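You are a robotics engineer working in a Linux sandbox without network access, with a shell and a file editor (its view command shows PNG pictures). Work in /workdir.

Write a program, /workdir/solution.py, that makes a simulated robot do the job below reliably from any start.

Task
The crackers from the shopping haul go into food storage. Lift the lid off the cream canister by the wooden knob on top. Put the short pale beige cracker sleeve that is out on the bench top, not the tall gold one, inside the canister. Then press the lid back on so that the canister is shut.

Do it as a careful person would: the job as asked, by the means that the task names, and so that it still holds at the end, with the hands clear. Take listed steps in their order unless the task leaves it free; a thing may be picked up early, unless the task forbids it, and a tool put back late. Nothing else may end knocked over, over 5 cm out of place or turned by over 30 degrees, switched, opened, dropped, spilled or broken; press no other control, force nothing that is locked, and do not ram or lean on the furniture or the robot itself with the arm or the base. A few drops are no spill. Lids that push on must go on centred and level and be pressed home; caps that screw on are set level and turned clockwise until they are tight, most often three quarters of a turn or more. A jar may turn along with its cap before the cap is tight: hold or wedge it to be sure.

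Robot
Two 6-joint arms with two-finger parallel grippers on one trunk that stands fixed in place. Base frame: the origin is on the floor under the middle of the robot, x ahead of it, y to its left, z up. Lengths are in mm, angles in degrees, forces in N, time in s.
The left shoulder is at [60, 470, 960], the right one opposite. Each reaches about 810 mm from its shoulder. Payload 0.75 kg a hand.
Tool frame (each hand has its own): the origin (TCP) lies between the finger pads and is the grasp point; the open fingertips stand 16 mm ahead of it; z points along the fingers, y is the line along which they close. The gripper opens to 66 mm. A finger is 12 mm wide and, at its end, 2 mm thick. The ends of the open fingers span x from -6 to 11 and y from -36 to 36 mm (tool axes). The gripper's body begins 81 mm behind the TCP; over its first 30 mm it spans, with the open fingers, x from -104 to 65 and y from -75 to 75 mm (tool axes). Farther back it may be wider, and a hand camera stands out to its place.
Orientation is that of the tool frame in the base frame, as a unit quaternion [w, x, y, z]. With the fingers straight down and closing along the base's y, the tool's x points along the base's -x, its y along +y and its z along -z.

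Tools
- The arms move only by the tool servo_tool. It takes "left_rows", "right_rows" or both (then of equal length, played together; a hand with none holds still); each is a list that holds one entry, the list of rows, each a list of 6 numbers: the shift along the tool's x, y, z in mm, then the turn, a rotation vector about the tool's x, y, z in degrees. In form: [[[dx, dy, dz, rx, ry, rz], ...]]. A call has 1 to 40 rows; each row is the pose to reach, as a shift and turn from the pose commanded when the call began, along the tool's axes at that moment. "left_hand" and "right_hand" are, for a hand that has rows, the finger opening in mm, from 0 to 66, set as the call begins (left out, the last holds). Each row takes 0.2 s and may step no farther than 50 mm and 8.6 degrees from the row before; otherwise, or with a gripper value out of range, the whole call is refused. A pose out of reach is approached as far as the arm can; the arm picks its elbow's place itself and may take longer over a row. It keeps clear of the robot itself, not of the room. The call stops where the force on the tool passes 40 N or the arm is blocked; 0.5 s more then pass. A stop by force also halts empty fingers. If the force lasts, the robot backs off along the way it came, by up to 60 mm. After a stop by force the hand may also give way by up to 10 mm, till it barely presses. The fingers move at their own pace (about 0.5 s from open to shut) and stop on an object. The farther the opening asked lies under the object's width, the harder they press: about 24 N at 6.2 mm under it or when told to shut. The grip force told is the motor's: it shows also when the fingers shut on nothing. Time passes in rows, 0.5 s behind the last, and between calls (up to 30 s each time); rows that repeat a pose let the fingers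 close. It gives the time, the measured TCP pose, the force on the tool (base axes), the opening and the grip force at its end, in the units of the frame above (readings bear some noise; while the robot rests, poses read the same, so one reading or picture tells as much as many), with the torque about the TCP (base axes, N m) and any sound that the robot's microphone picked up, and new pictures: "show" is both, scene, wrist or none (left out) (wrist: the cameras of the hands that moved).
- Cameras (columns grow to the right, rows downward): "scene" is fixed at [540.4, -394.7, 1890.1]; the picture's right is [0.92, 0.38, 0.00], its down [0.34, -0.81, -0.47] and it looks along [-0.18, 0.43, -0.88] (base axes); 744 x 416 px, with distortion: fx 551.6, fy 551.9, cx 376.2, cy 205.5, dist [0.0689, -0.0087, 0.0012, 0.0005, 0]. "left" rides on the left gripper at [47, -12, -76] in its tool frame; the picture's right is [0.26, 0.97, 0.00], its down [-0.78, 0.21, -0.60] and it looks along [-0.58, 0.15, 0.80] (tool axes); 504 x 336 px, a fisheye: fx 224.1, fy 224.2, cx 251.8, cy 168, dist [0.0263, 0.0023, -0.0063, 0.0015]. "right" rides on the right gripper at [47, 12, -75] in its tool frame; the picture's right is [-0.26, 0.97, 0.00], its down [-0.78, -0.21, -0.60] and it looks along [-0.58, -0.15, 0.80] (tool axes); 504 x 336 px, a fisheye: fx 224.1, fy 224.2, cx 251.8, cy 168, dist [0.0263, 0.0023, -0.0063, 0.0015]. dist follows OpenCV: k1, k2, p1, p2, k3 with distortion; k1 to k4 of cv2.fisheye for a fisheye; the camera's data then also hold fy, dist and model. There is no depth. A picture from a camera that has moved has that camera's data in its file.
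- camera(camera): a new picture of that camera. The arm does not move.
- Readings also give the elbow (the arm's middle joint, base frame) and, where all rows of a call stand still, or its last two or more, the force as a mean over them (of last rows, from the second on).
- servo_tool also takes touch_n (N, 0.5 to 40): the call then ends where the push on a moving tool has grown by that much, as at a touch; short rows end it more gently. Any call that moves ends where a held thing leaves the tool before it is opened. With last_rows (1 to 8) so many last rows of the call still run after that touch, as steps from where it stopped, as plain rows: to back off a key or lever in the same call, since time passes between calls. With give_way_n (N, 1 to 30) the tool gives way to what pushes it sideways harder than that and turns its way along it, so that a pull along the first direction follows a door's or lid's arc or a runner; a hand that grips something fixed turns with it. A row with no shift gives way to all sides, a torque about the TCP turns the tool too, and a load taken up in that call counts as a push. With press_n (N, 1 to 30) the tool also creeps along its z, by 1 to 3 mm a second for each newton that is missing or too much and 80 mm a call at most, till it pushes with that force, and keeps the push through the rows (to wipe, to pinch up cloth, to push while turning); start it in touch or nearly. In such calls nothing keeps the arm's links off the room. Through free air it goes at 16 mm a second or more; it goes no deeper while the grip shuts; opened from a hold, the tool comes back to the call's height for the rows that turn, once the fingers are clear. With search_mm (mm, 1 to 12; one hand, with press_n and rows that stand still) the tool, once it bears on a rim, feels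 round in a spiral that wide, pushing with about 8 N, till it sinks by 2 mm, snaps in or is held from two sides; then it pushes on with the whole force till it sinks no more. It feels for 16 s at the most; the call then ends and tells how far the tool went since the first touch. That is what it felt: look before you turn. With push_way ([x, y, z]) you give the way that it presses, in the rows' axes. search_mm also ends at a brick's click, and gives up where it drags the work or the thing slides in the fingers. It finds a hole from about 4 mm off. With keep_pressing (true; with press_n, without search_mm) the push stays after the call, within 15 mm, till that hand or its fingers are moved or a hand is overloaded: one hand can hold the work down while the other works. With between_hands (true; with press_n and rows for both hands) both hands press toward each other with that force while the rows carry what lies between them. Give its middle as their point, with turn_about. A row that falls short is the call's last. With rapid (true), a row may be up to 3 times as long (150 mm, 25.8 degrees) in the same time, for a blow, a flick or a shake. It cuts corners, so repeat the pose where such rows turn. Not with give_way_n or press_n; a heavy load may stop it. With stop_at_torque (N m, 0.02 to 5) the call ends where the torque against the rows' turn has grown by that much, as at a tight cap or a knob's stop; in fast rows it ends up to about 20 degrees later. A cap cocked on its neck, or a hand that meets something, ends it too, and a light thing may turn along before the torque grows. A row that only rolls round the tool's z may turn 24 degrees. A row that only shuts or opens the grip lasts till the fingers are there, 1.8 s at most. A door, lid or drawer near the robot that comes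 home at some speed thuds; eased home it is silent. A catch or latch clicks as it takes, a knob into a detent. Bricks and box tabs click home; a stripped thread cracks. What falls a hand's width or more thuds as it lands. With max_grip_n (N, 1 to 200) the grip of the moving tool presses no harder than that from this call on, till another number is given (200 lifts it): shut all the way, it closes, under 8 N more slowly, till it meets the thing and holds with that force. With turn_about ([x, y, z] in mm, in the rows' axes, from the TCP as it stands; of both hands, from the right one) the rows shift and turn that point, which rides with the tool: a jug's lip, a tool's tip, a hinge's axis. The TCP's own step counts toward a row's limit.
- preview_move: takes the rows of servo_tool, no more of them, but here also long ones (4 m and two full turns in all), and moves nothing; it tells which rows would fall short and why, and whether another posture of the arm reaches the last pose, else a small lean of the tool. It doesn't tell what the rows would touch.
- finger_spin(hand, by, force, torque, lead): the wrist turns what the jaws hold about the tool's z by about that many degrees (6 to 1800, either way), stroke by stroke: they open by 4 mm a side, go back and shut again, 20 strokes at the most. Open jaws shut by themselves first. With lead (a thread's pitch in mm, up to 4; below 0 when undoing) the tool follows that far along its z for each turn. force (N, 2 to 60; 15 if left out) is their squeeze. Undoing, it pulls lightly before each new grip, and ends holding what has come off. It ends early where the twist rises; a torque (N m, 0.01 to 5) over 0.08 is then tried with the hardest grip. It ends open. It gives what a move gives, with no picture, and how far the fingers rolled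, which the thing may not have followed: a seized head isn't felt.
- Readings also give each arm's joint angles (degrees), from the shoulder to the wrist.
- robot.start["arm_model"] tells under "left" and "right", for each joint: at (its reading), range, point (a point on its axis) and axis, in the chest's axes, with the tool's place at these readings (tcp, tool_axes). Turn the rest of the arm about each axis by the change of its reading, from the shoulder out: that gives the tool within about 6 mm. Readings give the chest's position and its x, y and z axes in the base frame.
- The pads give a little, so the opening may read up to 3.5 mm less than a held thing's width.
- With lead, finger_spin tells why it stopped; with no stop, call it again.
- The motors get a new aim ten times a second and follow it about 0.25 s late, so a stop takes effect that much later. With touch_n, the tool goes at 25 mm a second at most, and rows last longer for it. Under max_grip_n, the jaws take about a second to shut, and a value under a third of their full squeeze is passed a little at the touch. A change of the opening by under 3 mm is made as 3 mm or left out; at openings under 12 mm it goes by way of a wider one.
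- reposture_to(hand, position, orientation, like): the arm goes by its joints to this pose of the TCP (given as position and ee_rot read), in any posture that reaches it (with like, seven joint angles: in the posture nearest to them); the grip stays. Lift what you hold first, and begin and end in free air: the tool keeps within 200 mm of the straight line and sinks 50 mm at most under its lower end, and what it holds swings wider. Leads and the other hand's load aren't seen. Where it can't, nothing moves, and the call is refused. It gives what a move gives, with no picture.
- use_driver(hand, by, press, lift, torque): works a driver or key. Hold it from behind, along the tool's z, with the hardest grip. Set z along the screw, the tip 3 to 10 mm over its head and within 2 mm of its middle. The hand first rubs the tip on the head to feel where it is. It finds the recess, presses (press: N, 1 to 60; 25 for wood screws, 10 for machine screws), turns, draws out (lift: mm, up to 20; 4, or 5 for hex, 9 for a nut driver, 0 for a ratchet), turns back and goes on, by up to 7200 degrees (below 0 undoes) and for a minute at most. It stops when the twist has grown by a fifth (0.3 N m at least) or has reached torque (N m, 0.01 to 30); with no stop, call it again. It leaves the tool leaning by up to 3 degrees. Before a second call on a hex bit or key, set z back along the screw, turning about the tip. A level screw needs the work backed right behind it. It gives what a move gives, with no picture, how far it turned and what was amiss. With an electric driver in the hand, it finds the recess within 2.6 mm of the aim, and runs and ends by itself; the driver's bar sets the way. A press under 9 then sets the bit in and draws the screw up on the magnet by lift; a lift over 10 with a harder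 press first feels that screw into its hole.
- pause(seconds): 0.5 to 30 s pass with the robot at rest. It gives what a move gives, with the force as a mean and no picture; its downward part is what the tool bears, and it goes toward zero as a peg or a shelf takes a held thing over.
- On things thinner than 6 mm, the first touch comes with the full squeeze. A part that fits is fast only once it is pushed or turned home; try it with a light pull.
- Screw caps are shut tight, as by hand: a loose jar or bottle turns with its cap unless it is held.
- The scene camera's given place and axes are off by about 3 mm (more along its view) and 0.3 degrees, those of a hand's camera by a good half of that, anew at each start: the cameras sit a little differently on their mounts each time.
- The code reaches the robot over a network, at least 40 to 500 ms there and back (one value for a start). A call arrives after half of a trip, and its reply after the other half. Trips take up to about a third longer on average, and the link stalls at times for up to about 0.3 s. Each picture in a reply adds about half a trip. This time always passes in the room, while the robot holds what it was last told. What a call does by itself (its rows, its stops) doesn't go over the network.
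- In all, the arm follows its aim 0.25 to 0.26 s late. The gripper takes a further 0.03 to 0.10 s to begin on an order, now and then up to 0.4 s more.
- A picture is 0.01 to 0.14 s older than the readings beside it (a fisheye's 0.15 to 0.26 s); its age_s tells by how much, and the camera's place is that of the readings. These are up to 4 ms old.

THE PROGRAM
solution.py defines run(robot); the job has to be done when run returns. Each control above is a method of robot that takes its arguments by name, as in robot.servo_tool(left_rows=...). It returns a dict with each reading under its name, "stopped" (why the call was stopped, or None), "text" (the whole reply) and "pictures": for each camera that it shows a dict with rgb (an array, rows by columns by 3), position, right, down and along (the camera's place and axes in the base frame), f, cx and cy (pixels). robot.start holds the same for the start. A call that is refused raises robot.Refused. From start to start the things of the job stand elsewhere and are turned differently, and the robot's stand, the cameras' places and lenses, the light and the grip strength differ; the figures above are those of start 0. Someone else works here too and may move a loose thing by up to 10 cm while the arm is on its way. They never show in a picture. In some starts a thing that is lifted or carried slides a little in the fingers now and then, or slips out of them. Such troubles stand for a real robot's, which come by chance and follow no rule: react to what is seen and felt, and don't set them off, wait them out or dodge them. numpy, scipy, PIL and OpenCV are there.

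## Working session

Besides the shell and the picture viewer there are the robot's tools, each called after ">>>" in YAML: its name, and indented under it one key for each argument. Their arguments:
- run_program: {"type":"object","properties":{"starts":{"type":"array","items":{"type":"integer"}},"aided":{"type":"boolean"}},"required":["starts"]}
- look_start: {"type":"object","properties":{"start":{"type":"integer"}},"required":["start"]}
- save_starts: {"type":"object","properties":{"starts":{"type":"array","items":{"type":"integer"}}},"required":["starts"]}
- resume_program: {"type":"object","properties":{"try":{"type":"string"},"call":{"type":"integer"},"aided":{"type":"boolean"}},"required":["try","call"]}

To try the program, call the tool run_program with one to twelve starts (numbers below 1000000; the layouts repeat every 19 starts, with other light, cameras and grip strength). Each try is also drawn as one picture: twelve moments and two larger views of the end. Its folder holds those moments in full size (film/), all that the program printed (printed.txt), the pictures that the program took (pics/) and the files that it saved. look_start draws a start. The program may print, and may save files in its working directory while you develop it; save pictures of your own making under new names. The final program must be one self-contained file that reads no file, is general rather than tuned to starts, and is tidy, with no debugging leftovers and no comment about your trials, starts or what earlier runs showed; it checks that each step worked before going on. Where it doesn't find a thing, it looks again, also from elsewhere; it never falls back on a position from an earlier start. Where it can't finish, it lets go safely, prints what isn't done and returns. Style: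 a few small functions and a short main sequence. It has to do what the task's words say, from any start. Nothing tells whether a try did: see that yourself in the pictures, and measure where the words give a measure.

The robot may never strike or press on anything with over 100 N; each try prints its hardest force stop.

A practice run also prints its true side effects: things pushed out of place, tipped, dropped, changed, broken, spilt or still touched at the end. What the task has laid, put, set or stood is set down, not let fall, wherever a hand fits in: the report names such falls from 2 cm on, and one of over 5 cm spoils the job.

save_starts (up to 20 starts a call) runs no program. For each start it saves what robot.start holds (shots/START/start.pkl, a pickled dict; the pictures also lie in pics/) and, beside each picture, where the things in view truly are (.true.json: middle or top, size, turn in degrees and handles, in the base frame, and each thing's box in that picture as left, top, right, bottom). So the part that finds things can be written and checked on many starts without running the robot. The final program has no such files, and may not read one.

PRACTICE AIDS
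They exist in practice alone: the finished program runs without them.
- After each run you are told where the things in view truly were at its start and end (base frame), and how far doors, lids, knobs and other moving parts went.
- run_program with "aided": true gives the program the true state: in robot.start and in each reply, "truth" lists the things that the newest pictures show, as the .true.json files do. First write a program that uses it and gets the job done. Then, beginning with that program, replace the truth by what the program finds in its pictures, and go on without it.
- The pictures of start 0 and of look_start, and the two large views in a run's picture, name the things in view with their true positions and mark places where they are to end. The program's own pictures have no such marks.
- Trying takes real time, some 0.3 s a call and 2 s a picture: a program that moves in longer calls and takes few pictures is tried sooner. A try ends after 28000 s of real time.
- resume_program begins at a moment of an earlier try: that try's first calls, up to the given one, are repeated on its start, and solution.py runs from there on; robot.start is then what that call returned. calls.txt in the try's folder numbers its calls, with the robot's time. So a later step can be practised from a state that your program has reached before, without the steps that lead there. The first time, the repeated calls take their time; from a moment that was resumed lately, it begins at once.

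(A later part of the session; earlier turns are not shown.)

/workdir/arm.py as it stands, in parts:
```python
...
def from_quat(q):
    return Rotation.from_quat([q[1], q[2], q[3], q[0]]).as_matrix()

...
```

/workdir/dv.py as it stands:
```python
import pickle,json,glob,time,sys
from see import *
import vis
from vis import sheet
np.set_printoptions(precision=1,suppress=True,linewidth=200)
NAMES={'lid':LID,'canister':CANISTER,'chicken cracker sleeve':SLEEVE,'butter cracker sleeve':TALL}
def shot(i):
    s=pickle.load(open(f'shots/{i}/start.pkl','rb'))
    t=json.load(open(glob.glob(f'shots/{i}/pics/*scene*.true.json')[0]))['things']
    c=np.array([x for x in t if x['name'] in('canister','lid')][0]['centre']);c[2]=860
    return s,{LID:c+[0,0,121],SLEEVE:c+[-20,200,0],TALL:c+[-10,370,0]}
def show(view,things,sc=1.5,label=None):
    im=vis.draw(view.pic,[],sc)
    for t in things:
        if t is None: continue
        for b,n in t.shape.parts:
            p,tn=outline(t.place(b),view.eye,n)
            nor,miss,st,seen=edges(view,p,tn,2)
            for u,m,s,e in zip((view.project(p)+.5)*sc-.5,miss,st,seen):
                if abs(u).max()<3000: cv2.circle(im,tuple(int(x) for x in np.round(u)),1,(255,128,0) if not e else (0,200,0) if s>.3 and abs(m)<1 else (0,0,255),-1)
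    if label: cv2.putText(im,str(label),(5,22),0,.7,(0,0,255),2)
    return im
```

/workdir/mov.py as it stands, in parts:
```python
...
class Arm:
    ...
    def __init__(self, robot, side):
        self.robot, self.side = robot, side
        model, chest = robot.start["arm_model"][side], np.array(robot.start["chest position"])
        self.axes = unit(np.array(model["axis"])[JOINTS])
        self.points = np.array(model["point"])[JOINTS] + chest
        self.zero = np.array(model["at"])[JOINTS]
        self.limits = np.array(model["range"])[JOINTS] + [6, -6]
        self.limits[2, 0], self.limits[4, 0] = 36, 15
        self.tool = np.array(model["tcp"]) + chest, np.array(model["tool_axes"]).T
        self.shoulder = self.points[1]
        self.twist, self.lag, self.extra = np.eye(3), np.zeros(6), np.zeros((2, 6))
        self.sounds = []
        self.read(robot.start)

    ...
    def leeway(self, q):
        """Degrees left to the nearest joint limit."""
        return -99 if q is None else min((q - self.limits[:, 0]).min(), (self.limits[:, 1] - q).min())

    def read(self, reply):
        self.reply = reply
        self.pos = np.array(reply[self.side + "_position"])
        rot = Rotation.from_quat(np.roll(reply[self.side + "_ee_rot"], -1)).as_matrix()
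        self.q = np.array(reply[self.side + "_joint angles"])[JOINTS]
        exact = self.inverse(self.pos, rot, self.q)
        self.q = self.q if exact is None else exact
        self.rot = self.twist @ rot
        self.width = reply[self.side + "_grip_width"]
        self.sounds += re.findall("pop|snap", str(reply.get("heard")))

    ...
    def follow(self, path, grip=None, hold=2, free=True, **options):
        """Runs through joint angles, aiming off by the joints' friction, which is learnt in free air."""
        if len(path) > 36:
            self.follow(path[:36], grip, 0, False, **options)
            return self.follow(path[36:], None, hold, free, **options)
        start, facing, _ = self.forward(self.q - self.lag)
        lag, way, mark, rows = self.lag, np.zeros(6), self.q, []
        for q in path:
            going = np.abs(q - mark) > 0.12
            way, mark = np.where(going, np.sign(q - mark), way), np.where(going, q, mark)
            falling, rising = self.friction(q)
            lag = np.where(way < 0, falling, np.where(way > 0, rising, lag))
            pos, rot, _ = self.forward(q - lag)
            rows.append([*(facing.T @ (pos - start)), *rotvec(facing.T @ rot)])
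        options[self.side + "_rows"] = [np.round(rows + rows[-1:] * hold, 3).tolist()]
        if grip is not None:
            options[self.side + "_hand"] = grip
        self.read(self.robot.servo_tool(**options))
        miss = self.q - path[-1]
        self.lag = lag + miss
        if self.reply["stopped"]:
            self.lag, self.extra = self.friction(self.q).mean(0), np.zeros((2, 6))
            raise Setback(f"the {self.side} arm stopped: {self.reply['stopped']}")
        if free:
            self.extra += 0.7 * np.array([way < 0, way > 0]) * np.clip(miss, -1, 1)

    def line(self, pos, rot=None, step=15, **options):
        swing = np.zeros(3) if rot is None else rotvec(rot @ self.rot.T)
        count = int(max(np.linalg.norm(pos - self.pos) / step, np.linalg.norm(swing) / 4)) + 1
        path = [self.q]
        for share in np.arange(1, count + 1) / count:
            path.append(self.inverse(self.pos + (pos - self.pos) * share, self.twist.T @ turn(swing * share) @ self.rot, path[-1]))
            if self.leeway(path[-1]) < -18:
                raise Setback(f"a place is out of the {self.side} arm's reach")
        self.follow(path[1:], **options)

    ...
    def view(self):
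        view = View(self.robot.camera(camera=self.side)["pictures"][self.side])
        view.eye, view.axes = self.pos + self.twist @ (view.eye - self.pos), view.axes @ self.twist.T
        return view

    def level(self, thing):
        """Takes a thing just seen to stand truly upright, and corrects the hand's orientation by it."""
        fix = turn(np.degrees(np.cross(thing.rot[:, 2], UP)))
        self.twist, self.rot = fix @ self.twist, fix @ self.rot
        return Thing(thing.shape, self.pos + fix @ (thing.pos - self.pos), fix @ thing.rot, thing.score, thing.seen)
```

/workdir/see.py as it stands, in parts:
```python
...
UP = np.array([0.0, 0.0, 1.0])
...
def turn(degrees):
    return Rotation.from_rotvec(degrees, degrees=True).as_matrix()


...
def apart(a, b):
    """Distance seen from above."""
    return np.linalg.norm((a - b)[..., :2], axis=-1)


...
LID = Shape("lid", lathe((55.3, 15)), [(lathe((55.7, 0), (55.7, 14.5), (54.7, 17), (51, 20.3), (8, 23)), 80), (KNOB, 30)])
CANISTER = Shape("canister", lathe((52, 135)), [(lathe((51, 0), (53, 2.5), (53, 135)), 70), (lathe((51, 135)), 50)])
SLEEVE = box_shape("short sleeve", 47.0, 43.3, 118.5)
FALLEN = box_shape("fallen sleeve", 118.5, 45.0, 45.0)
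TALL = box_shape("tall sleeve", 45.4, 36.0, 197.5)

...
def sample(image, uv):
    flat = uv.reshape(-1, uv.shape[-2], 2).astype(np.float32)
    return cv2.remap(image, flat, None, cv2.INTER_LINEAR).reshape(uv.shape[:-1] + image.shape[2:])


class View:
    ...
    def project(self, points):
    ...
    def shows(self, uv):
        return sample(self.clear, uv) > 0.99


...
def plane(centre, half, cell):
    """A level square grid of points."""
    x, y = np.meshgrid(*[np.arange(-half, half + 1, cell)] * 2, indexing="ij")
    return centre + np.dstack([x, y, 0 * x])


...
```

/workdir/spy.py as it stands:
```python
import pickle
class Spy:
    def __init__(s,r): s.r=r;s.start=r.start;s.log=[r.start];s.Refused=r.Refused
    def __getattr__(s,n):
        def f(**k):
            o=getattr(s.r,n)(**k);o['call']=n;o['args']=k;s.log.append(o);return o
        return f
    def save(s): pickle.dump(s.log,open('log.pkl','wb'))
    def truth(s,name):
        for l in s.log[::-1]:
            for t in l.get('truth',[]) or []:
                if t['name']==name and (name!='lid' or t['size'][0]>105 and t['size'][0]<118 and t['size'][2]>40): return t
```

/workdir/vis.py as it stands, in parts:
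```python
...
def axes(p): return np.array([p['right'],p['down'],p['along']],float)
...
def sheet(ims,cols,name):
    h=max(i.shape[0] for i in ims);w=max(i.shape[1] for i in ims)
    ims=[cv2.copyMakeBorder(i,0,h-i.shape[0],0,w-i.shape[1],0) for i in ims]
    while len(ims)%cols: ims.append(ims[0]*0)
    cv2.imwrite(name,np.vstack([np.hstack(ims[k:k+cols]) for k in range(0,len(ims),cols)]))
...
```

View /workdir/view/a.png

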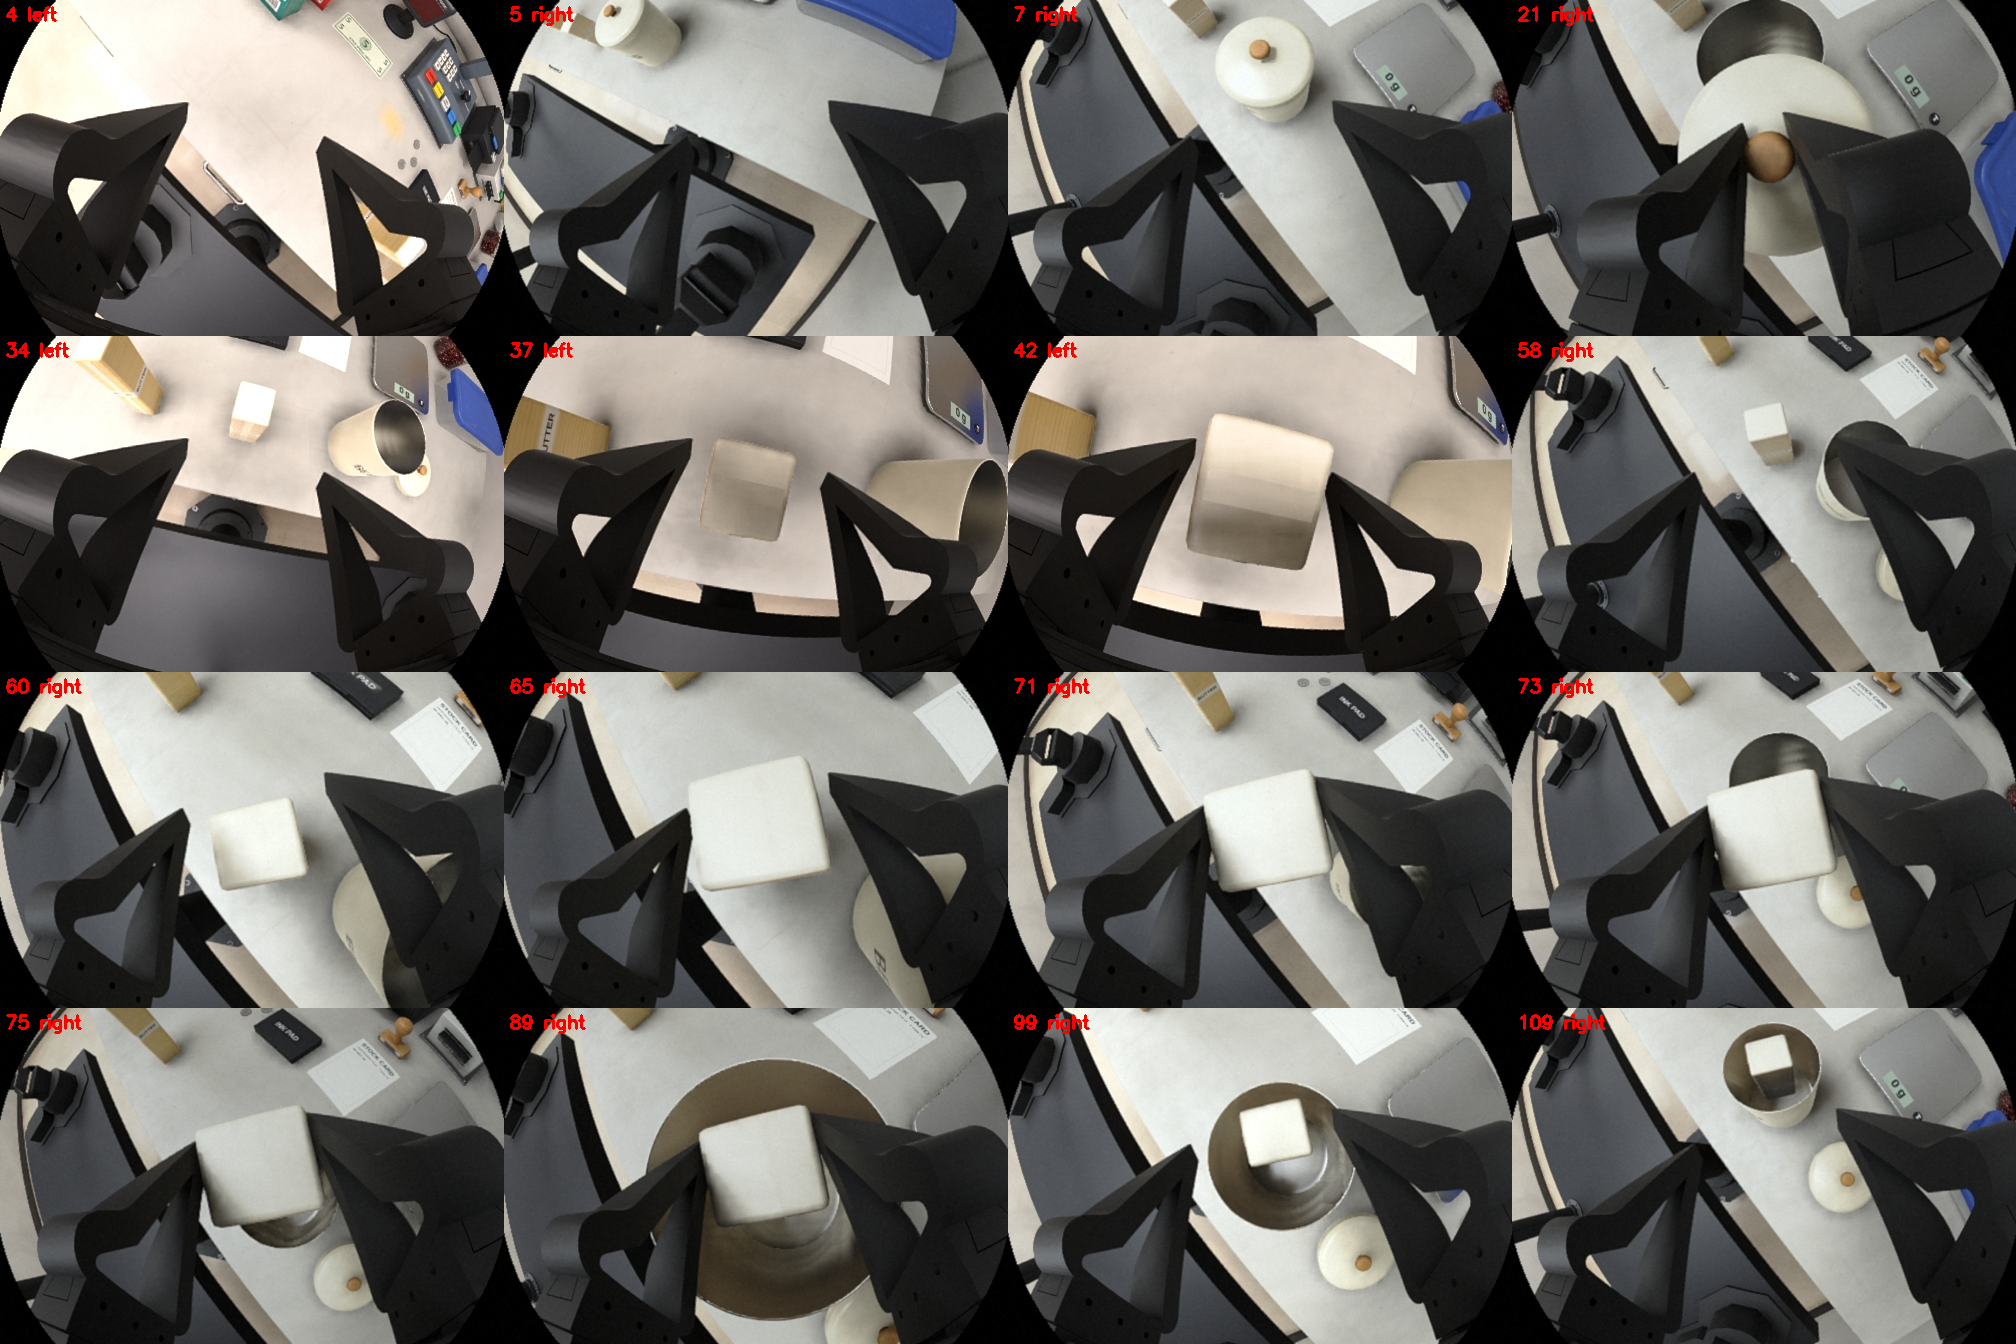

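```bash
cd /workdir; cat > kin2.py <<'EOF'
from see import *
A,B,C=305.9,299.9,199.8
def fk(sh,q):
    upper=Rotation.from_euler("ZY",q[...,:2],degrees=True)
    fore=upper*Rotation.from_euler("Y",q[...,2:3],degrees=True)
    hand=fore*Rotation.from_euler("ZYZ",q[...,3:],degrees=True)
    return sh+upper.apply(UP*A)+fore.apply(UP*B)+hand.apply(UP*C),hand.as_matrix()
def ik(sh,pos,rot):
    w=pos-C*rot[...,2]-sh;d=np.linalg.norm(w,axis=-1)
    bend=np.arccos(np.clip((d*d-A*A-B*B)/(2*A*B),-1,1))
    yaw=np.arctan2(w[...,1],w[...,0]);pitch=np.arccos(w[...,2]/d)-np.arctan2(B*np.sin(bend),A+B*np.cos(bend))
    m=Rotation.from_euler("ZY",np.stack([yaw,pitch+bend],-1)).inv().as_matrix()@rot
    return np.degrees(np.stack([yaw,pitch,bend,np.arctan2(m[...,1,2],m[...,0,2]),np.arccos(m[...,2,2]),np.arctan2(m[...,2,1],-m[...,2,0])],-1))
EOF
cat > an_f3.py <<'EOF'
import sys,pickle
from kin2 import *
np.set_printoptions(precision=2,suppress=True,linewidth=220,formatter={'float':lambda x:'%6.2f'%x})
def pose(l,h): return np.array(l[h+'_position']),Rotation.from_quat(np.roll(l[h+'_ee_rot'],-1)).as_matrix()
L=pickle.load(open(sys.argv[1]+'/log.pkl','rb'));h=sys.argv[2]
sh=np.array([60,470 if h=='left' else -470,960.])
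p,R=pose(L[0],h);q0=ik(sh,p,R);c0=q0
for i,l in enumerate(L[1:],1):
    if l['call']=='servo_tool' and h+'_rows' in l['args']:
        rows=np.array(l['args'][h+'_rows'][0]);r=rows[-1];p,R=p+R@r[:3],R@turn(r[3:])
        c=ik(sh,p,R);q=ik(sh,*pose(l,h))
        print('%3d %2d'%(i,len(rows)),'dcmd',np.clip(c-c0,-9,9),'dq',np.clip(q-q0,-9,9),'lag',q-c,q.round().astype(int)[1:3]);q0,c0=q,c
EOF
python an_f3.py runs/007_start0 right;python an_f3.py runs/007_start3 right | head -36
```

```text
  3 31 dcmd [ -9.00  -9.00   9.00   9.00  -9.00   9.00] dq [ -9.00  -9.00   9.00   9.00  -9.00   9.00] lag [ -0.27   0.67  -0.20   0.06   0.36  -0.51] [-21  94]
  7 23 dcmd [  9.00   9.00  -9.00  -7.75  -9.00   9.00] dq [  9.00   9.00  -9.00  -8.22  -9.00   9.00] lag [  0.15  -0.41   0.71  -0.41   0.28   0.00] [24 53]
  9 23 dcmd [  3.83   9.00  -9.00   2.35  -6.44   2.74] dq [  3.67   9.00  -9.00   2.03  -6.03   2.97] lag [ -0.02   0.45  -0.57  -0.74   0.69   0.23] [43 37]
 10  3 dcmd [  0.07  -2.62   0.96   0.52  -0.27  -0.38] dq [  0.09  -0.10   0.44   0.47  -0.25  -0.40] lag [  0.00   2.97  -1.09  -0.79   0.71   0.21] [43 38]
 11  3 dcmd [ -0.02  -0.37   0.66   0.19  -0.10   0.04] dq [  0.08  -0.63   1.01   0.27  -0.52  -0.17] lag [  0.10   2.71  -0.74  -0.71   0.29   0.00] [43 39]
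 13  9 dcmd [ -0.23   2.50   7.17   2.09  -4.95  -2.60] dq [ -0.05   0.17   6.85   1.97  -4.60  -2.14] lag [  0.27   0.37  -1.07  -0.83   0.64   0.46] [43 45]
 14  3 dcmd [ -0.29  -0.11   0.21   0.12  -0.16  -0.16] dq [ -0.31   0.06  -0.02   0.29   0.03  -0.28] lag [  0.25   0.54  -1.30  -0.66   0.83   0.34] [43 45]
 15  3 dcmd [ -0.11  -2.36   0.22  -0.60  -0.18   0.04] dq [ -0.10  -0.04   0.77  -0.34  -0.63  -0.20] lag [  0.26   2.87  -0.74  -0.40   0.38   0.10] [43 46]
 16  3 dcmd [ -0.01  -0.10  -1.30   0.57   0.90   0.22] dq [ -0.05  -0.11  -0.67   0.25   0.95   0.20] lag [  0.22   2.85  -0.11  -0.71   0.43   0.08] [43 46]
 18  6 dcmd [  0.00   0.00   0.00   0.00   0.00   0.00] dq [  0.03  -0.26  -0.26  -0.05   0.01   0.01] lag [  0.25   2.59  -0.37  -0.76   0.44   0.09] [42 45]
 20 11 dcmd [  0.00   3.59  -9.00  -1.75   8.30   3.24] dq [ -0.07   0.91  -9.00  -1.25   7.80   3.04] lag [  0.17  -0.08   0.73  -0.26  -0.06  -0.10] [43 36]
 22  9 dcmd [ -5.40  -9.00   9.00   5.06  -8.63  -9.00] dq [ -5.10  -9.00   9.00   4.27  -8.15  -9.00] lag [  0.47   2.47  -0.73  -1.06   0.43   0.88] [24 66]
 24  9 dcmd [ -9.00   2.59  -0.52   5.75   5.69  -9.00] dq [ -9.00  -0.23   0.79   6.43   5.50  -9.00] lag [  0.10  -0.34   0.58  -0.38   0.24   0.17] [24 67]
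 25 12 dcmd [  0.12   6.98   9.00   9.00  -9.00  -9.00] dq [  0.05   7.07   9.00   9.00  -9.00  -9.00] lag [  0.03  -0.25  -0.54  -0.77   0.69   0.32] [31 86]
 27  8 dcmd [  0.08   1.78   0.71   1.51  -1.80  -2.17] dq [ -0.00   1.31   0.70   2.11  -2.28  -2.66] lag [ -0.05  -0.72  -0.55  -0.17   0.22  -0.16] [32 87]
 29  6 dcmd [  0.00   0.00   0.00   0.00   0.00   0.00] dq [  0.05   0.33   0.22   0.10  -0.14  -0.08] lag [ -0.01  -0.39  -0.33  -0.07   0.08  -0.25] [33 87]
 30  7 dcmd [  0.00  -7.51  -6.10  -5.66   7.61   8.41] dq [  0.06  -5.08  -5.47  -6.28   7.50   9.00] lag [  0.06   2.05   0.31  -0.69  -0.03   0.70] [28 81]
 32 13 dcmd [  0.00  -0.19  -9.00  -8.13   9.00   9.00] dq [  0.02  -2.69  -9.00  -7.78   9.00   9.00] lag [  0.08  -0.45   0.79  -0.34  -0.21   0.14] [25 55]
 33 20 dcmd [ -9.00  -9.00   9.00  -4.36   9.00  -5.84] dq [ -9.00  -9.00   9.00  -3.61   9.00  -6.29] lag [ -0.31   0.80  -0.36   0.41  -0.03  -0.31] [-21  94]
 57 28 dcmd [  9.00   9.00  -9.00  -9.00  -9.00   9.00] dq [  9.00   9.00  -9.00  -9.00  -9.00   9.00] lag [  0.20  -0.37   0.97  -0.82  -0.09   0.37] [26 57]
 59 26 dcmd [  1.68   9.00  -8.36   1.75  -9.00   4.63] dq [  1.34   9.00  -8.99   1.97  -9.00   4.25] lag [ -0.14  -0.05   0.33  -0.60   0.75  -0.02] [45 48]
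 60  3 dcmd [  0.20  -3.03   1.31  -0.10  -0.44   0.24] dq [  0.28  -0.40   0.70  -0.18  -0.75   0.28] lag [ -0.06   2.58  -0.29  -0.67   0.44   0.03] [45 49]
 62 10 dcmd [  0.00   4.25   6.12   2.49  -7.31  -2.91] dq [  0.45   0.64   5.47   1.72  -8.19  -3.87] lag [  0.39  -1.04  -0.94  -1.44  -0.43  -0.93] [45 54]
 63  5 dcmd [  0.10   0.63   0.42   0.57   0.55  -0.17] dq [  0.05  -0.04   0.12   0.69   0.25  -1.11] lag [  0.34  -1.71  -1.23  -1.32  -0.73  -1.87] [45 55]
 64  5 dcmd [ -0.35   0.66   0.34   0.12   0.46   0.70] dq [ -0.06  -0.03   0.07   0.05   0.17  -0.52] lag [  0.62  -2.40  -1.50  -1.39  -1.01  -3.09] [45 55]
 65  5 dcmd [ -0.30   0.68   0.29   0.07   0.34   0.70] dq [ -0.20  -0.10   0.09   0.21   0.19  -0.23] lag [  0.73  -3.18  -1.70  -1.25  -1.16  -4.02] [45 55]
 67  6 dcmd [  0.00   0.00   0.00   0.00   0.00   0.00] dq [ -0.30  -0.04  -0.00  -0.15  -0.02   0.25] lag [  0.43  -3.22  -1.71  -1.40  -1.17  -3.77] [45 55]
  2 20 dcmd [ -9.00  -9.00   9.00   9.00  -9.00   9.00] dq [ -9.00  -9.00   9.00   9.00  -9.00   9.00] lag [ -1.88   0.79  -0.14   1.34   0.75  -1.54] [-21  94]
  6 22 dcmd [  9.00   9.00  -9.00  -7.84  -9.00   9.00] dq [  9.00   9.00  -9.00  -8.73  -9.00   9.00] lag [ -0.51  -0.60   0.32   0.45   0.36  -0.26] [25 51]
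  8 26 dcmd [  5.57   9.00  -9.00  -1.24  -7.35   3.27] dq [  6.04   9.00  -9.00  -1.79  -7.75   3.69] lag [ -0.04  -0.61   0.75  -0.11  -0.04   0.16] [45 38]
  9  3 dcmd [  0.14   0.21  -0.14  -0.17   0.59  -0.72] dq [  0.01   0.59  -0.92   0.03   1.13  -0.48] lag [ -0.17  -0.23  -0.03   0.09   0.51   0.40] [45 37]
 10  3 dcmd [ -0.26  -3.09   0.80   0.31  -0.26  -0.10] dq [ -0.03  -1.10   0.71   0.15  -0.44  -0.23] lag [  0.06   1.75  -0.12  -0.07   0.32   0.26] [44 37]
 11  4 dcmd [ -0.25   2.89  -0.00   0.21  -0.15   0.09] dq [ -0.24   0.83  -0.19   0.29   0.14  -0.23] lag [  0.07  -0.31  -0.31   0.01   0.61  -0.05] [45 37]
 13  8 dcmd [  1.04  -4.13   8.69  -1.80  -7.02  -1.00] dq [  0.87  -1.81   8.63  -1.62  -7.43  -1.10] lag [ -0.10   2.00  -0.37   0.19   0.19  -0.15] [43 46]
 14  3 dcmd [ -0.05  -0.03   0.18  -0.11   0.19   0.32] dq [ -0.01  -0.25   0.46  -0.04  -0.13   0.23] lag [ -0.07   1.79  -0.09   0.27  -0.13  -0.25] [43 46]
 15  3 dcmd [ -0.04   2.32  -0.48  -0.12   0.31   0.15] dq [ -0.01   0.17  -0.40   0.01   0.57  -0.02] lag [ -0.04  -0.36  -0.01   0.39   0.13  -0.42] [43 46]
 16  3 dcmd [ -0.02   0.04   0.33   0.04  -0.28   0.17] dq [  0.00   0.15  -0.21  -0.14   0.01   0.48] lag [ -0.01  -0.25  -0.55   0.21   0.42  -0.10] [43 46]
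 18  6 dcmd [  0.00   0.00   0.00   0.00   0.00   0.00] dq [  0.03  -0.03  -0.19   0.12  -0.11  -0.15] lag [  0.02  -0.28  -0.74   0.33   0.31  -0.25] [43 46]
 20 11 dcmd [  0.00   1.14  -9.00  -0.86   8.45   2.07] dq [ -0.03   0.53  -8.03  -0.93   7.51   2.18] lag [ -0.02  -0.89   1.54   0.26  -0.63  -0.14] [44 37]
 22  9 dcmd [ -4.84  -9.00   9.00   4.52  -9.00  -8.55] dq [ -4.83  -9.00   9.00   4.58  -9.00  -8.54] lag [ -0.01   1.64  -0.15   0.32   0.20  -0.13] [25 68]
 24 10 dcmd [ -9.00   4.40  -3.72   7.08   6.40  -9.00] dq [ -9.00   2.67  -3.25   7.35   6.35  -9.00] lag [ -0.21  -0.09   0.32   0.60   0.16  -0.37] [27 65]
 25 12 dcmd [  0.07   6.85   9.00   9.00  -9.00  -9.00] dq [  0.21   6.55   9.00   9.00  -9.00  -9.00] lag [ -0.06  -0.39  -0.27   0.49   0.36  -0.09] [34 83]
 27  9 dcmd [ -0.11   1.69   1.25   2.05  -2.32  -2.76] dq [  0.05   1.17   1.20   2.29  -2.58  -3.08] lag [  0.10  -0.91  -0.32   0.73   0.09  -0.41] [35 84]
 29  6 dcmd [  0.00   0.00   0.00   0.00   0.00   0.00] dq [  0.07  -0.00  -0.06  -0.31   0.03   0.31] lag [  0.17  -0.91  -0.37   0.42   0.13  -0.10] [35 84]
 30  7 dcmd [  0.00  -7.14  -5.98  -5.49   8.34   7.80] dq [ -0.15  -4.39  -5.18  -5.19   8.39   7.26] lag [  0.02   1.84   0.43   0.72   0.18  -0.65] [31 78]
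 32 14 dcmd [  0.00   0.19  -9.00  -7.71   9.00   9.00] dq [ -0.24  -2.11  -9.00  -7.56   9.00   9.00] lag [ -0.22  -0.46   0.71   0.87  -0.12  -0.35] [29 49]
 33 20 dcmd [ -9.00  -9.00   9.00   1.06   9.00  -7.81] dq [ -9.00  -9.00   9.00   1.50   9.00  -9.00] lag [ -1.57   0.55   0.41   1.31  -0.07  -1.58] [-21  95]
 57 26 dcmd [  9.00   9.00  -9.00  -9.00  -9.00   9.00] dq [  9.00   9.00  -9.00  -9.00  -9.00   9.00] lag [ -0.06  -0.36   0.20  -0.04   0.54   0.00] [24 59]
 59 30 dcmd [  4.44   9.00  -9.00  -4.34  -9.00   4.11] dq [  4.52   9.00  -9.00  -4.36  -9.00   4.15] lag [  0.02  -0.21  -0.07  -0.05   0.73   0.04] [48 45]
 61 10 dcmd [  0.25   0.18   7.91   2.22  -8.14  -2.47] dq [  0.46   0.08   7.51   1.80  -8.77  -2.43] lag [  0.22  -0.31  -0.46  -0.48   0.11   0.07] [48 53]
 62  4 dcmd [ -0.70   0.06   0.46   0.70   0.72  -0.65] dq [ -0.63   0.19   0.16   0.49   0.67  -0.08] lag [  0.29  -0.18  -0.77  -0.68   0.06   0.64] [48 53]
 63  3 dcmd [ -0.30  -2.73   0.36   0.69  -0.34  -0.57] dq [ -0.28  -0.18   0.33   1.22  -0.03  -0.75] lag [  0.30   2.37  -0.80  -0.15   0.37   0.46] [48 53]
 64  3 dcmd [ -0.10   0.05   0.12  -0.35  -0.09  -0.09] dq [ -0.09  -0.27   0.69   0.10  -0.43  -0.67] lag [  0.32   2.06  -0.23   0.30   0.03  -0.11] [48 54]
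 66  6 dcmd [  0.00   0.00   0.00   0.00   0.00   0.00] dq [ -0.01  -0.05  -0.05  -0.83   0.07   0.84] lag [  0.31   2.00  -0.28  -0.54   0.09   0.73] [48 54]
 68  7 dcmd [  0.00  -1.18  -2.79  -1.50   3.29   1.66] dq [ -0.09  -0.98  -1.94  -1.09   3.10   1.05] lag [  0.22   2.20   0.57  -0.13  -0.10   0.12] [47 52]
 70 12 dcmd [ -0.71  -6.49  -9.00  -2.10   9.00   2.97] dq [ -0.94  -7.01  -9.00  -1.64   9.00   2.46] lag [ -0.02   1.68   1.00   0.33  -0.44  -0.39] [40 38]
 72 13 dcmd [ -9.00  -9.00   9.00   9.00  -4.69  -9.00] dq [ -9.00  -9.00   9.00   9.00  -4.56  -9.00] lag [ -0.08   1.41   0.11   0.19  -0.31  -0.16] [21 67]
 74 17 dcmd [  4.59   9.00  -9.00  -4.67   8.81   9.00] dq [  4.49   9.00  -9.00  -4.78   9.00   9.00] lag [ -0.18  -0.56   0.85   0.07  -0.11  -0.27] [40 37]
 75  3 dcmd [  0.12   0.17  -0.02   0.15  -0.65   0.02] dq [  0.08   0.49  -0.75   0.11  -0.20   0.24] lag [ -0.22  -0.24   0.12   0.03   0.35  -0.05] [41 36]
 76  3 dcmd [  0.09  -2.27   0.89   0.05  -0.01  -0.29] dq [ -0.03  -0.14   0.87   0.46  -0.19  -0.47] lag [ -0.33   1.88   0.10   0.44   0.17  -0.23] [41 37]
 78 12 dcmd [  0.11  -1.92   9.00   3.06  -9.00  -5.25] dq [  0.37  -1.65   9.00   2.67  -9.00  -4.66] lag [ -0.07   2.15  -0.32   0.04   0.19   0.35] [39 51]
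 81 11 dcmd [ -0.30   3.03   8.43   3.59  -8.15  -5.48] dq [ -0.30   0.55   8.26   3.95  -7.60  -5.97] lag [ -0.08  -0.33  -0.49   0.40   0.75  -0.14] [39 59]
 84  5 dcmd [  0.05   0.58   2.16   1.08  -2.63  -1.51] dq [  0.03   0.55   2.12   0.66  -2.75  -1.22] lag [ -0.10  -0.36  -0.53  -0.02   0.63   0.15] [40 61]
```

```bash
cd /workdir; cat > t_free.py <<'EOF'
from dv import *
def bare(view, centre, half=330, cell=5):
    grid = plane(centre, half, cell)
    rough = np.linalg.norm(np.dstack(np.gradient(cv2.GaussianBlur(view.tone,(0,0),0.8), axis=(0, 1))), axis=2).astype(np.float32)
    uv = view.project(grid)
    r=sample(cv2.dilate(rough,np.ones((3,3))),uv)
    smooth = ((r < TH) & view.shows(uv)).astype(np.uint8)
    count, label = cv2.connectedComponents(cv2.morphologyEx(smooth, cv2.MORPH_OPEN, np.ones((5, 5))),connectivity=4)
    near=label[(apart(grid,centre)<130)&(label>0)]
    m=label==np.bincount(near).argmax() if len(near) else label<0
    im=sample(view.pic['rgb'],uv)[:,:,::-1].copy()
    im[m]=im[m]*[.6,1,.6];im[(smooth>0)&~m]=im[(smooth>0)&~m]*[.6,.6,1]
    return cv2.resize(im[::-1,::-1],None,fx=2,fy=2)
TH=float(sys.argv[1])
ims=[]
for i in range(19):
    s,T=shot(i);v=View(s['pictures']['scene'])
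    ims.append(bare(v,T[LID]-UP*121))
for r in (0,3,6):
    L=pickle.load(open(f'runs/007_start{r}/log.pkl','rb'));s,T=shot(r)
    for l in L[1:8]:
        for c,p in (l.get('pictures') or {}).items():
            if c=='right' or c=='scene' and r==0: ims.append(bare(View(p),T[LID]-UP*121))
sheet(ims,7,'view/a.png')
EOF
python t_free.py 0.7
```

```text
(no output)
```

View /workdir/view/a.png

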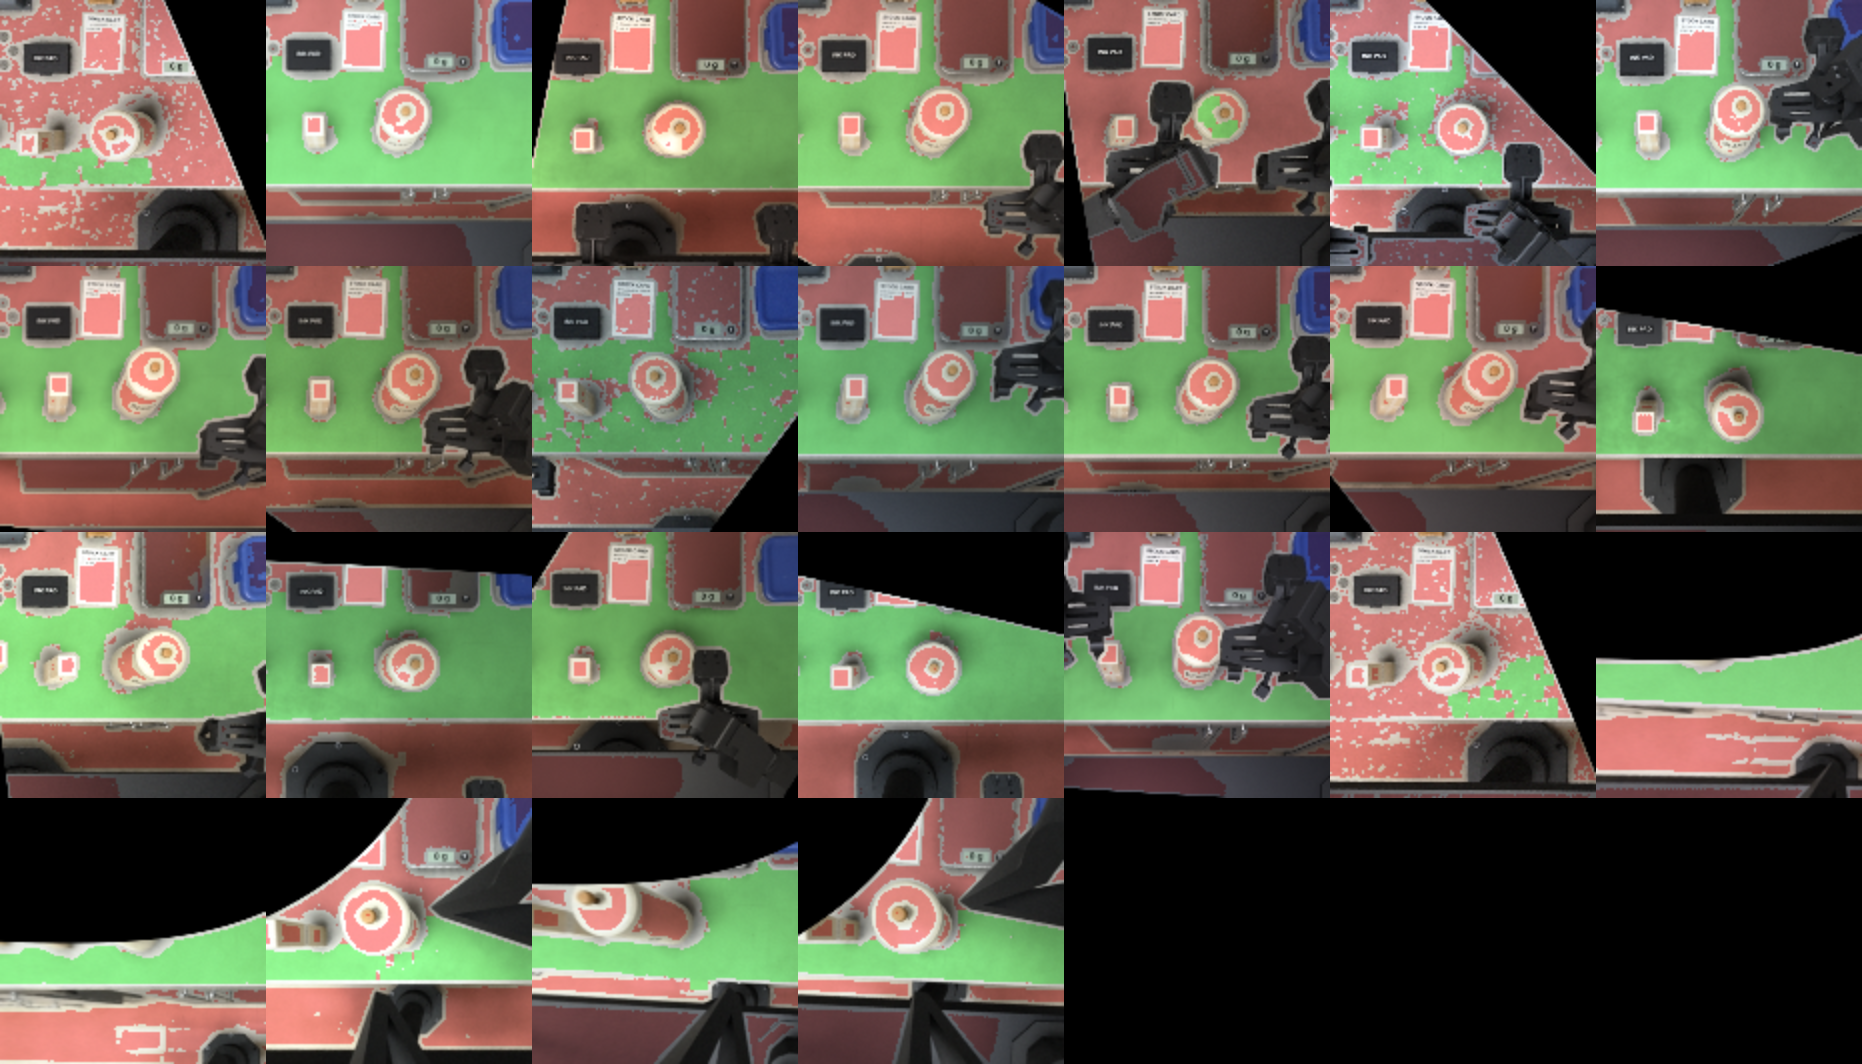

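```bash
cd /workdir; cat > job.py <<'EOF'
"""Takes the lid off the canister, stands the short cracker sleeve inside and presses the lid back on.

Lengths are in mm, angles in degrees, in the robot's base frame.
"""
import re
from dataclasses import dataclass, field, replace
from itertools import product

import cv2
import numpy as np
from scipy.spatial.transform import Rotation

UP = np.array([0.0, 0.0, 1.0])
BENCH = 860.0      # height of the bench top
HIGH = 1130.0      # from this height on, an empty hand is clear of the things
RIM = 135.0        # the canister's height
SEATED = 121.0     # the lid's lower edge over the canister's foot, when shut
OPEN = 66


class Setback(Exception):
    """A step did not work: back off, look again and start it over."""


# ---------------------------------------------------------------- geometry and shapes

def unit(v):
    return v / np.linalg.norm(v, axis=-1, keepdims=True)


def turn(degrees):
    return Rotation.from_rotvec(degrees, degrees=True).as_matrix()


def rotvec(matrix):
    return Rotation.from_matrix(matrix).as_rotvec(degrees=True)


def heading(degrees):
    return turn(UP * degrees)[:, 0]


def bearing(v):
    return np.degrees(np.arctan2(v[1], v[0]))


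def apart(a, b):
    """Distance as seen from above."""
    return np.linalg.norm((a - b)[..., :2], axis=-1)


def at_height(pos, z):
    return np.array([pos[0], pos[1], z])


def plane(centre, half, cell):
    """A level square grid of points."""
    x, y = np.meshgrid(*[np.arange(-half, half + 1, cell)] * 2, indexing="ij")
    return centre + np.dstack([x, y, 0 * x])


def between(start, end, count):
    """Poses on the straight way from one pose (position, rotation) to another."""
    share = np.arange(1, count + 1)[:, None] / count
    return start[0] + share * (end[0] - start[0]), turn(share * rotvec(end[1] @ start[1].T)) @ start[1]


def lathe(*rings):
    """The corners of a round body, from (radius, height) pairs."""
    a = (np.arange(48) + 0.5) * np.pi / 24
    return np.vstack([np.c_[r * np.cos(a), r * np.sin(a), np.full(48, z)] for r, z in rings])


@dataclass(eq=False)
class Shape:
    """What a thing looks like. The origin is under its middle."""
    name: str
    radius: float
    height: float
    top: np.ndarray           # the border of its top face
    parts: list               # (convex body, number of outline points, height up to which they count)
    yaws: range = range(1)


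def box_shape(name, length, width, height):
    ring = lathe((3, 0))
    foot = ring + np.sign(ring) * [length / 2 - 3, width / 2 - 3, 0]
    top = foot + UP * height
    parts = [(np.vstack([foot, top]), 80, np.inf), (top, 50, np.inf)]
    return Shape(name, np.hypot(length, width) / 2, height, top, parts, range(0, 180, 10))


KNOB = lathe((6.4, 33.5), (9.6, 35.9), (10.45, 38.8), (9.6, 41.7), (6.4, 44.1))
CAP = lathe((55.7, 0), (55.7, 14.5), (54.7, 17), (51, 20.3), (8, 23))
MOUTH = lathe((51.7, RIM))
LID = Shape("lid", 56, 44, lathe((55.3, 15)), [(CAP, 80, np.inf), (KNOB, 30, np.inf)])
CANISTER = Shape("canister", 56, RIM, MOUTH, [(lathe((51, 0), (53, 2.5), (53, RIM)), 60, RIM - 15), (MOUTH, 80, np.inf)])
SLEEVE = box_shape("short sleeve", 47.3, 43.3, 118.5)
TALL = box_shape("tall sleeve", 45.6, 36.2, 197.5)


@dataclass
class Thing:
    shape: Shape
    pos: np.ndarray
    rot: np.ndarray = field(default_factory=lambda: np.eye(3))
    score: float = 0.0        # the share of its visible outline that lay on edges
    seen: float = 0.0         # the share of its outline that was visible

    def place(self, points):
        return points @ self.rot.T + self.pos

    def turned(self, rot, pivot):
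        return replace(self, pos=pivot + rot @ (self.pos - pivot), rot=rot @ self.rot)

    def righting(self):
        """The rotation that would stand it upright."""
        return turn(np.degrees(np.cross(self.rot[:, 2], UP)))

    def merit(self):
        return self.score * self.seen ** 0.15


# ---------------------------------------------------------------- seeing

def sample(image, uv):
    flat = uv.reshape(-1, uv.shape[-2], 2).astype(np.float32)
    return cv2.remap(image, flat, None, cv2.INTER_LINEAR).reshape(uv.shape[:-1] + image.shape[2:])


class View:
    """A picture with its camera. clear marks the pixels that can show the bench or things."""

    def __init__(self, pic):
        self.pic = pic
        self.eye = np.array(pic["position"], float)
        self.axes = np.array([pic["right"], pic["down"], pic["along"]], float)
        self.lab = cv2.cvtColor(cv2.GaussianBlur(pic["rgb"].astype(np.float32) / 255, (0, 0), 0.9), cv2.COLOR_RGB2Lab)
        self.tone = self.lab * np.float32([0.4, 1.3, 1.0])
        self.clear = np.ones(self.lab.shape[:2], np.float32)
        self.on_hand = pic["model"] == "fisheye"

    def project(self, points):
        c = (points - self.eye) @ self.axes.T
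        k, r = self.pic["dist"], np.hypot(c[..., 0], c[..., 1]) + 1e-9
        if self.on_hand:
            t = np.minimum(np.arctan2(r, c[..., 2]), 1.6)
            xy = c[..., :2] * (t * np.polyval([k[3], k[2], k[1], k[0], 1], t * t) / r)[..., None]
        else:
            x, y = c[..., 0] / c[..., 2], c[..., 1] / c[..., 2]
            s = x * x + y * y
            g = np.polyval([k[4], k[1], k[0], 1], np.minimum(s, 1.5))
            xy = np.stack([x * g + 2 * k[2] * x * y + k[3] * (s + 2 * x * x),
                           y * g + 2 * k[3] * x * y + k[2] * (s + 2 * y * y)], -1)
        return xy * [self.pic["f"], self.pic["fy"]] + [self.pic["cx"], self.pic["cy"]]

    def shows(self, uv):
        return sample(self.clear, uv) > 0.99

    def colour(self, points):
        return np.median(sample(self.lab, self.project(points)), axis=0)

    def hide(self, thing):
        hull = cv2.convexHull(self.project(thing.place(thing.shape.parts[0][0])).astype(np.int32))
        cv2.fillConvexPoly(self.clear, hull, 0)
        cv2.polylines(self.clear, [hull], True, 0, 9)


def outline(body, eye, count):
    """Evenly spread points, with tangents, on a convex body's outline as seen from eye."""
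    rays = body - eye
    ahead = unit(rays.mean(0))
    flat = (rays @ np.linalg.svd(ahead[None])[2][1:].T) / (rays @ ahead)[:, None]
    ring = cv2.convexHull(flat.astype(np.float32), returnPoints=False).ravel()
    ring = np.r_[ring, ring[0]]
    run = np.r_[0, np.cumsum(np.linalg.norm(np.diff(flat[ring], axis=0), axis=1))]
    at = (np.arange(count) + np.array([[0.5], [0.7], [0.3]])) * run[-1] / count
    points, after, before = np.stack([np.interp(at, run, body[ring, i]) for i in range(3)], -1)
    return points, unit(after - before)


def trace(view, thing):
    """The outline points and tangents of all parts of a thing."""
    traced = []
    for body, count, limit in thing.shape.parts:
        points, tangents = outline(thing.place(body), view.eye, count)
        traced.append(np.hstack([points, tangents])[(points - thing.pos) @ thing.rot[:, 2] < limit])
    return np.hsplit(np.vstack(traced), 2)


def edges(view, points, tangents, reach):
    """For each outline point: the way across it, how far off an edge lies, how clear that is, and if the point shows."""
    uv = view.project(points)
    normal = unit((view.project(points + 0.1 * tangents) - uv)[:, ::-1] * [1, -1] + 1e-12)
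    steps = np.arange(-reach - 1, reach + 1.01, 0.5)
    line = uv[:, None] + steps[:, None] * normal[:, None]
    profile = sample(view.tone, line)
    usable = view.shows(line)
    slope = np.linalg.norm(profile[:, 2:] - profile[:, :-2], axis=2) * usable[:, 2:] * usable[:, :-2]
    peak = (slope[:, 1:-1] >= slope[:, 2:]) & (slope[:, 1:-1] >= slope[:, :-2])
    merit = peak * slope[:, 1:-1] / (slope[:, 1:-1] + 1.0) * (1 - 0.5 * (steps[2:-2] / reach) ** 2)
    best = merit.argmax(1)
    a, b, c = (slope[np.arange(len(uv)), best + i] for i in range(3))
    miss = np.clip(steps[best + 2] + 0.25 * (c - a) / np.maximum(2 * b - a - c, 1e-6), -reach, reach)
    seen = usable[:, np.abs(steps) <= 1.5].all(1)
    strength = np.clip((b - 0.25) / 0.5, 0, 1) * (merit.max(1) > 0) * (np.minimum(a, c) > 0) * seen
    return normal, miss, strength, seen


def fit(view, thing, rise, tilt, reaches=(12, 8, 6, 4, 3, 2, 2)):
    """Moves a thing till its outline lies on the picture's edges. rise and tilt say how freely."""
    slack = [10, 10, rise, tilt, tilt, 10 if len(thing.shape.yaws) > 1 else 0.01]
    moved, prior = np.zeros(6), np.diag(1 / np.square(slack))
    for reach in reaches:
        points, tangents = trace(view, thing)
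        normal, miss, strength, seen = edges(view, points, tangents, reach)
        pivot = points.mean(0)
        motions = np.array([a + 0 * points for a in np.eye(3)] + [np.cross(np.radians(a), points - pivot) for a in np.eye(3)])
        slopes = ((view.project(points + 0.1 * motions) - view.project(points)) * normal).sum(2).T * 10
        step = np.zeros(6)
        for width in (1.0, 0.6, 0.35, 0.25):
            weighed = slopes.T * strength / (1 + ((miss - slopes @ step) / (width * reach)) ** 2) ** 2
            step = np.linalg.solve(weighed @ slopes + prior, weighed @ miss - prior @ moved)
        score = (strength * (np.abs(miss - slopes @ step) < 1.0)).sum() / max(seen.sum(), 1)
        thing, moved = thing.turned(turn(step[3:]), pivot), moved + step
        thing = replace(thing, pos=thing.pos + step[:3], score=score, seen=seen.mean())
    return thing


def guesses(view, shape, centre, half, count):
    """Poses around centre, at its height, where the picture has edges like the shape's top face."""
    cell, pad = 3, 24
    grid = plane(centre, half + cell * pad, cell)
    uv = view.project(grid + UP * shape.top[0, 2])
    dx, dy = np.gradient(sample(view.tone, uv), axis=(0, 1))
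    clear = cv2.erode(sample(view.clear, uv), np.ones((3, 3)))
    slopes = [np.linalg.norm(dx * np.cos(a) + dy * np.sin(a), axis=2) * clear for a in np.arange(12) * np.pi / 12]
    ridges = [(slopes[i] - slopes[i - 6]) / (slopes[i] + 1.0) for i in range(12)]
    size, votes = len(grid) - 2 * pad, []
    for yaw in shape.yaws:
        points, tangents = outline(shape.top @ turn(UP * yaw).T, UP * 1e4, 32)
        ways = np.round(bearing(tangents.T) / 15 + 6).astype(int) % 12
        cells = np.round(points / cell).astype(int) + pad
        votes.append(sum(ridges[way][i:i + size, j:j + size] for way, (i, j, _) in zip(ways, cells)))
    best, yaws = np.max(votes, axis=0), np.argmax(votes, axis=0)
    peaks = sorted(np.argwhere((best == cv2.dilate(best, np.ones((7, 7)))) & (best > 3)), key=lambda p: -best[tuple(p)])
    return [Thing(shape, grid[i + pad, j + pad], turn(UP * shape.yaws[yaws[i, j]])) for i, j in peaks[:count]]


def convincing(view, thing):
    """Enough of the outline fits, and the colours are right."""
    if thing.seen < 0.25:
        return False
    if thing.shape is LID:
        knob = view.colour(thing.place(lathe((4, 42))))
        return thing.score > 0.6 and knob[2] > 14 and knob[1] > 3 and knob[1] > view.colour(thing.place(CAP * [0.7, 0.7, 1]))[1] + 3
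    if thing.shape is CANISTER:
        return thing.score > 0.65 and view.colour(thing.place(lathe((46, RIM))))[0] < 60
    return thing.score > 0.75 and view.colour(thing.place(thing.shape.top * [0.6, 0.6, 1]))[0] > 45


def recognise(view, centre):
    """The things of the job that a picture shows; where two explain the same place, the better one."""
    found = []
    for shape, lift in ((LID, SEATED), (LID, 0), (CANISTER, 0), (SLEEVE, 0), (TALL, 0)):
        for guess in guesses(view, shape, at_height(centre, BENCH + lift), 500, 10):
            thing = fit(view, guess, 8, 4, (8, 6, 4, 3, 2, 2)) if view.on_hand else fit(view, guess, 3, 0.3, (4, 3, 2, 2))
            if convincing(view, thing):
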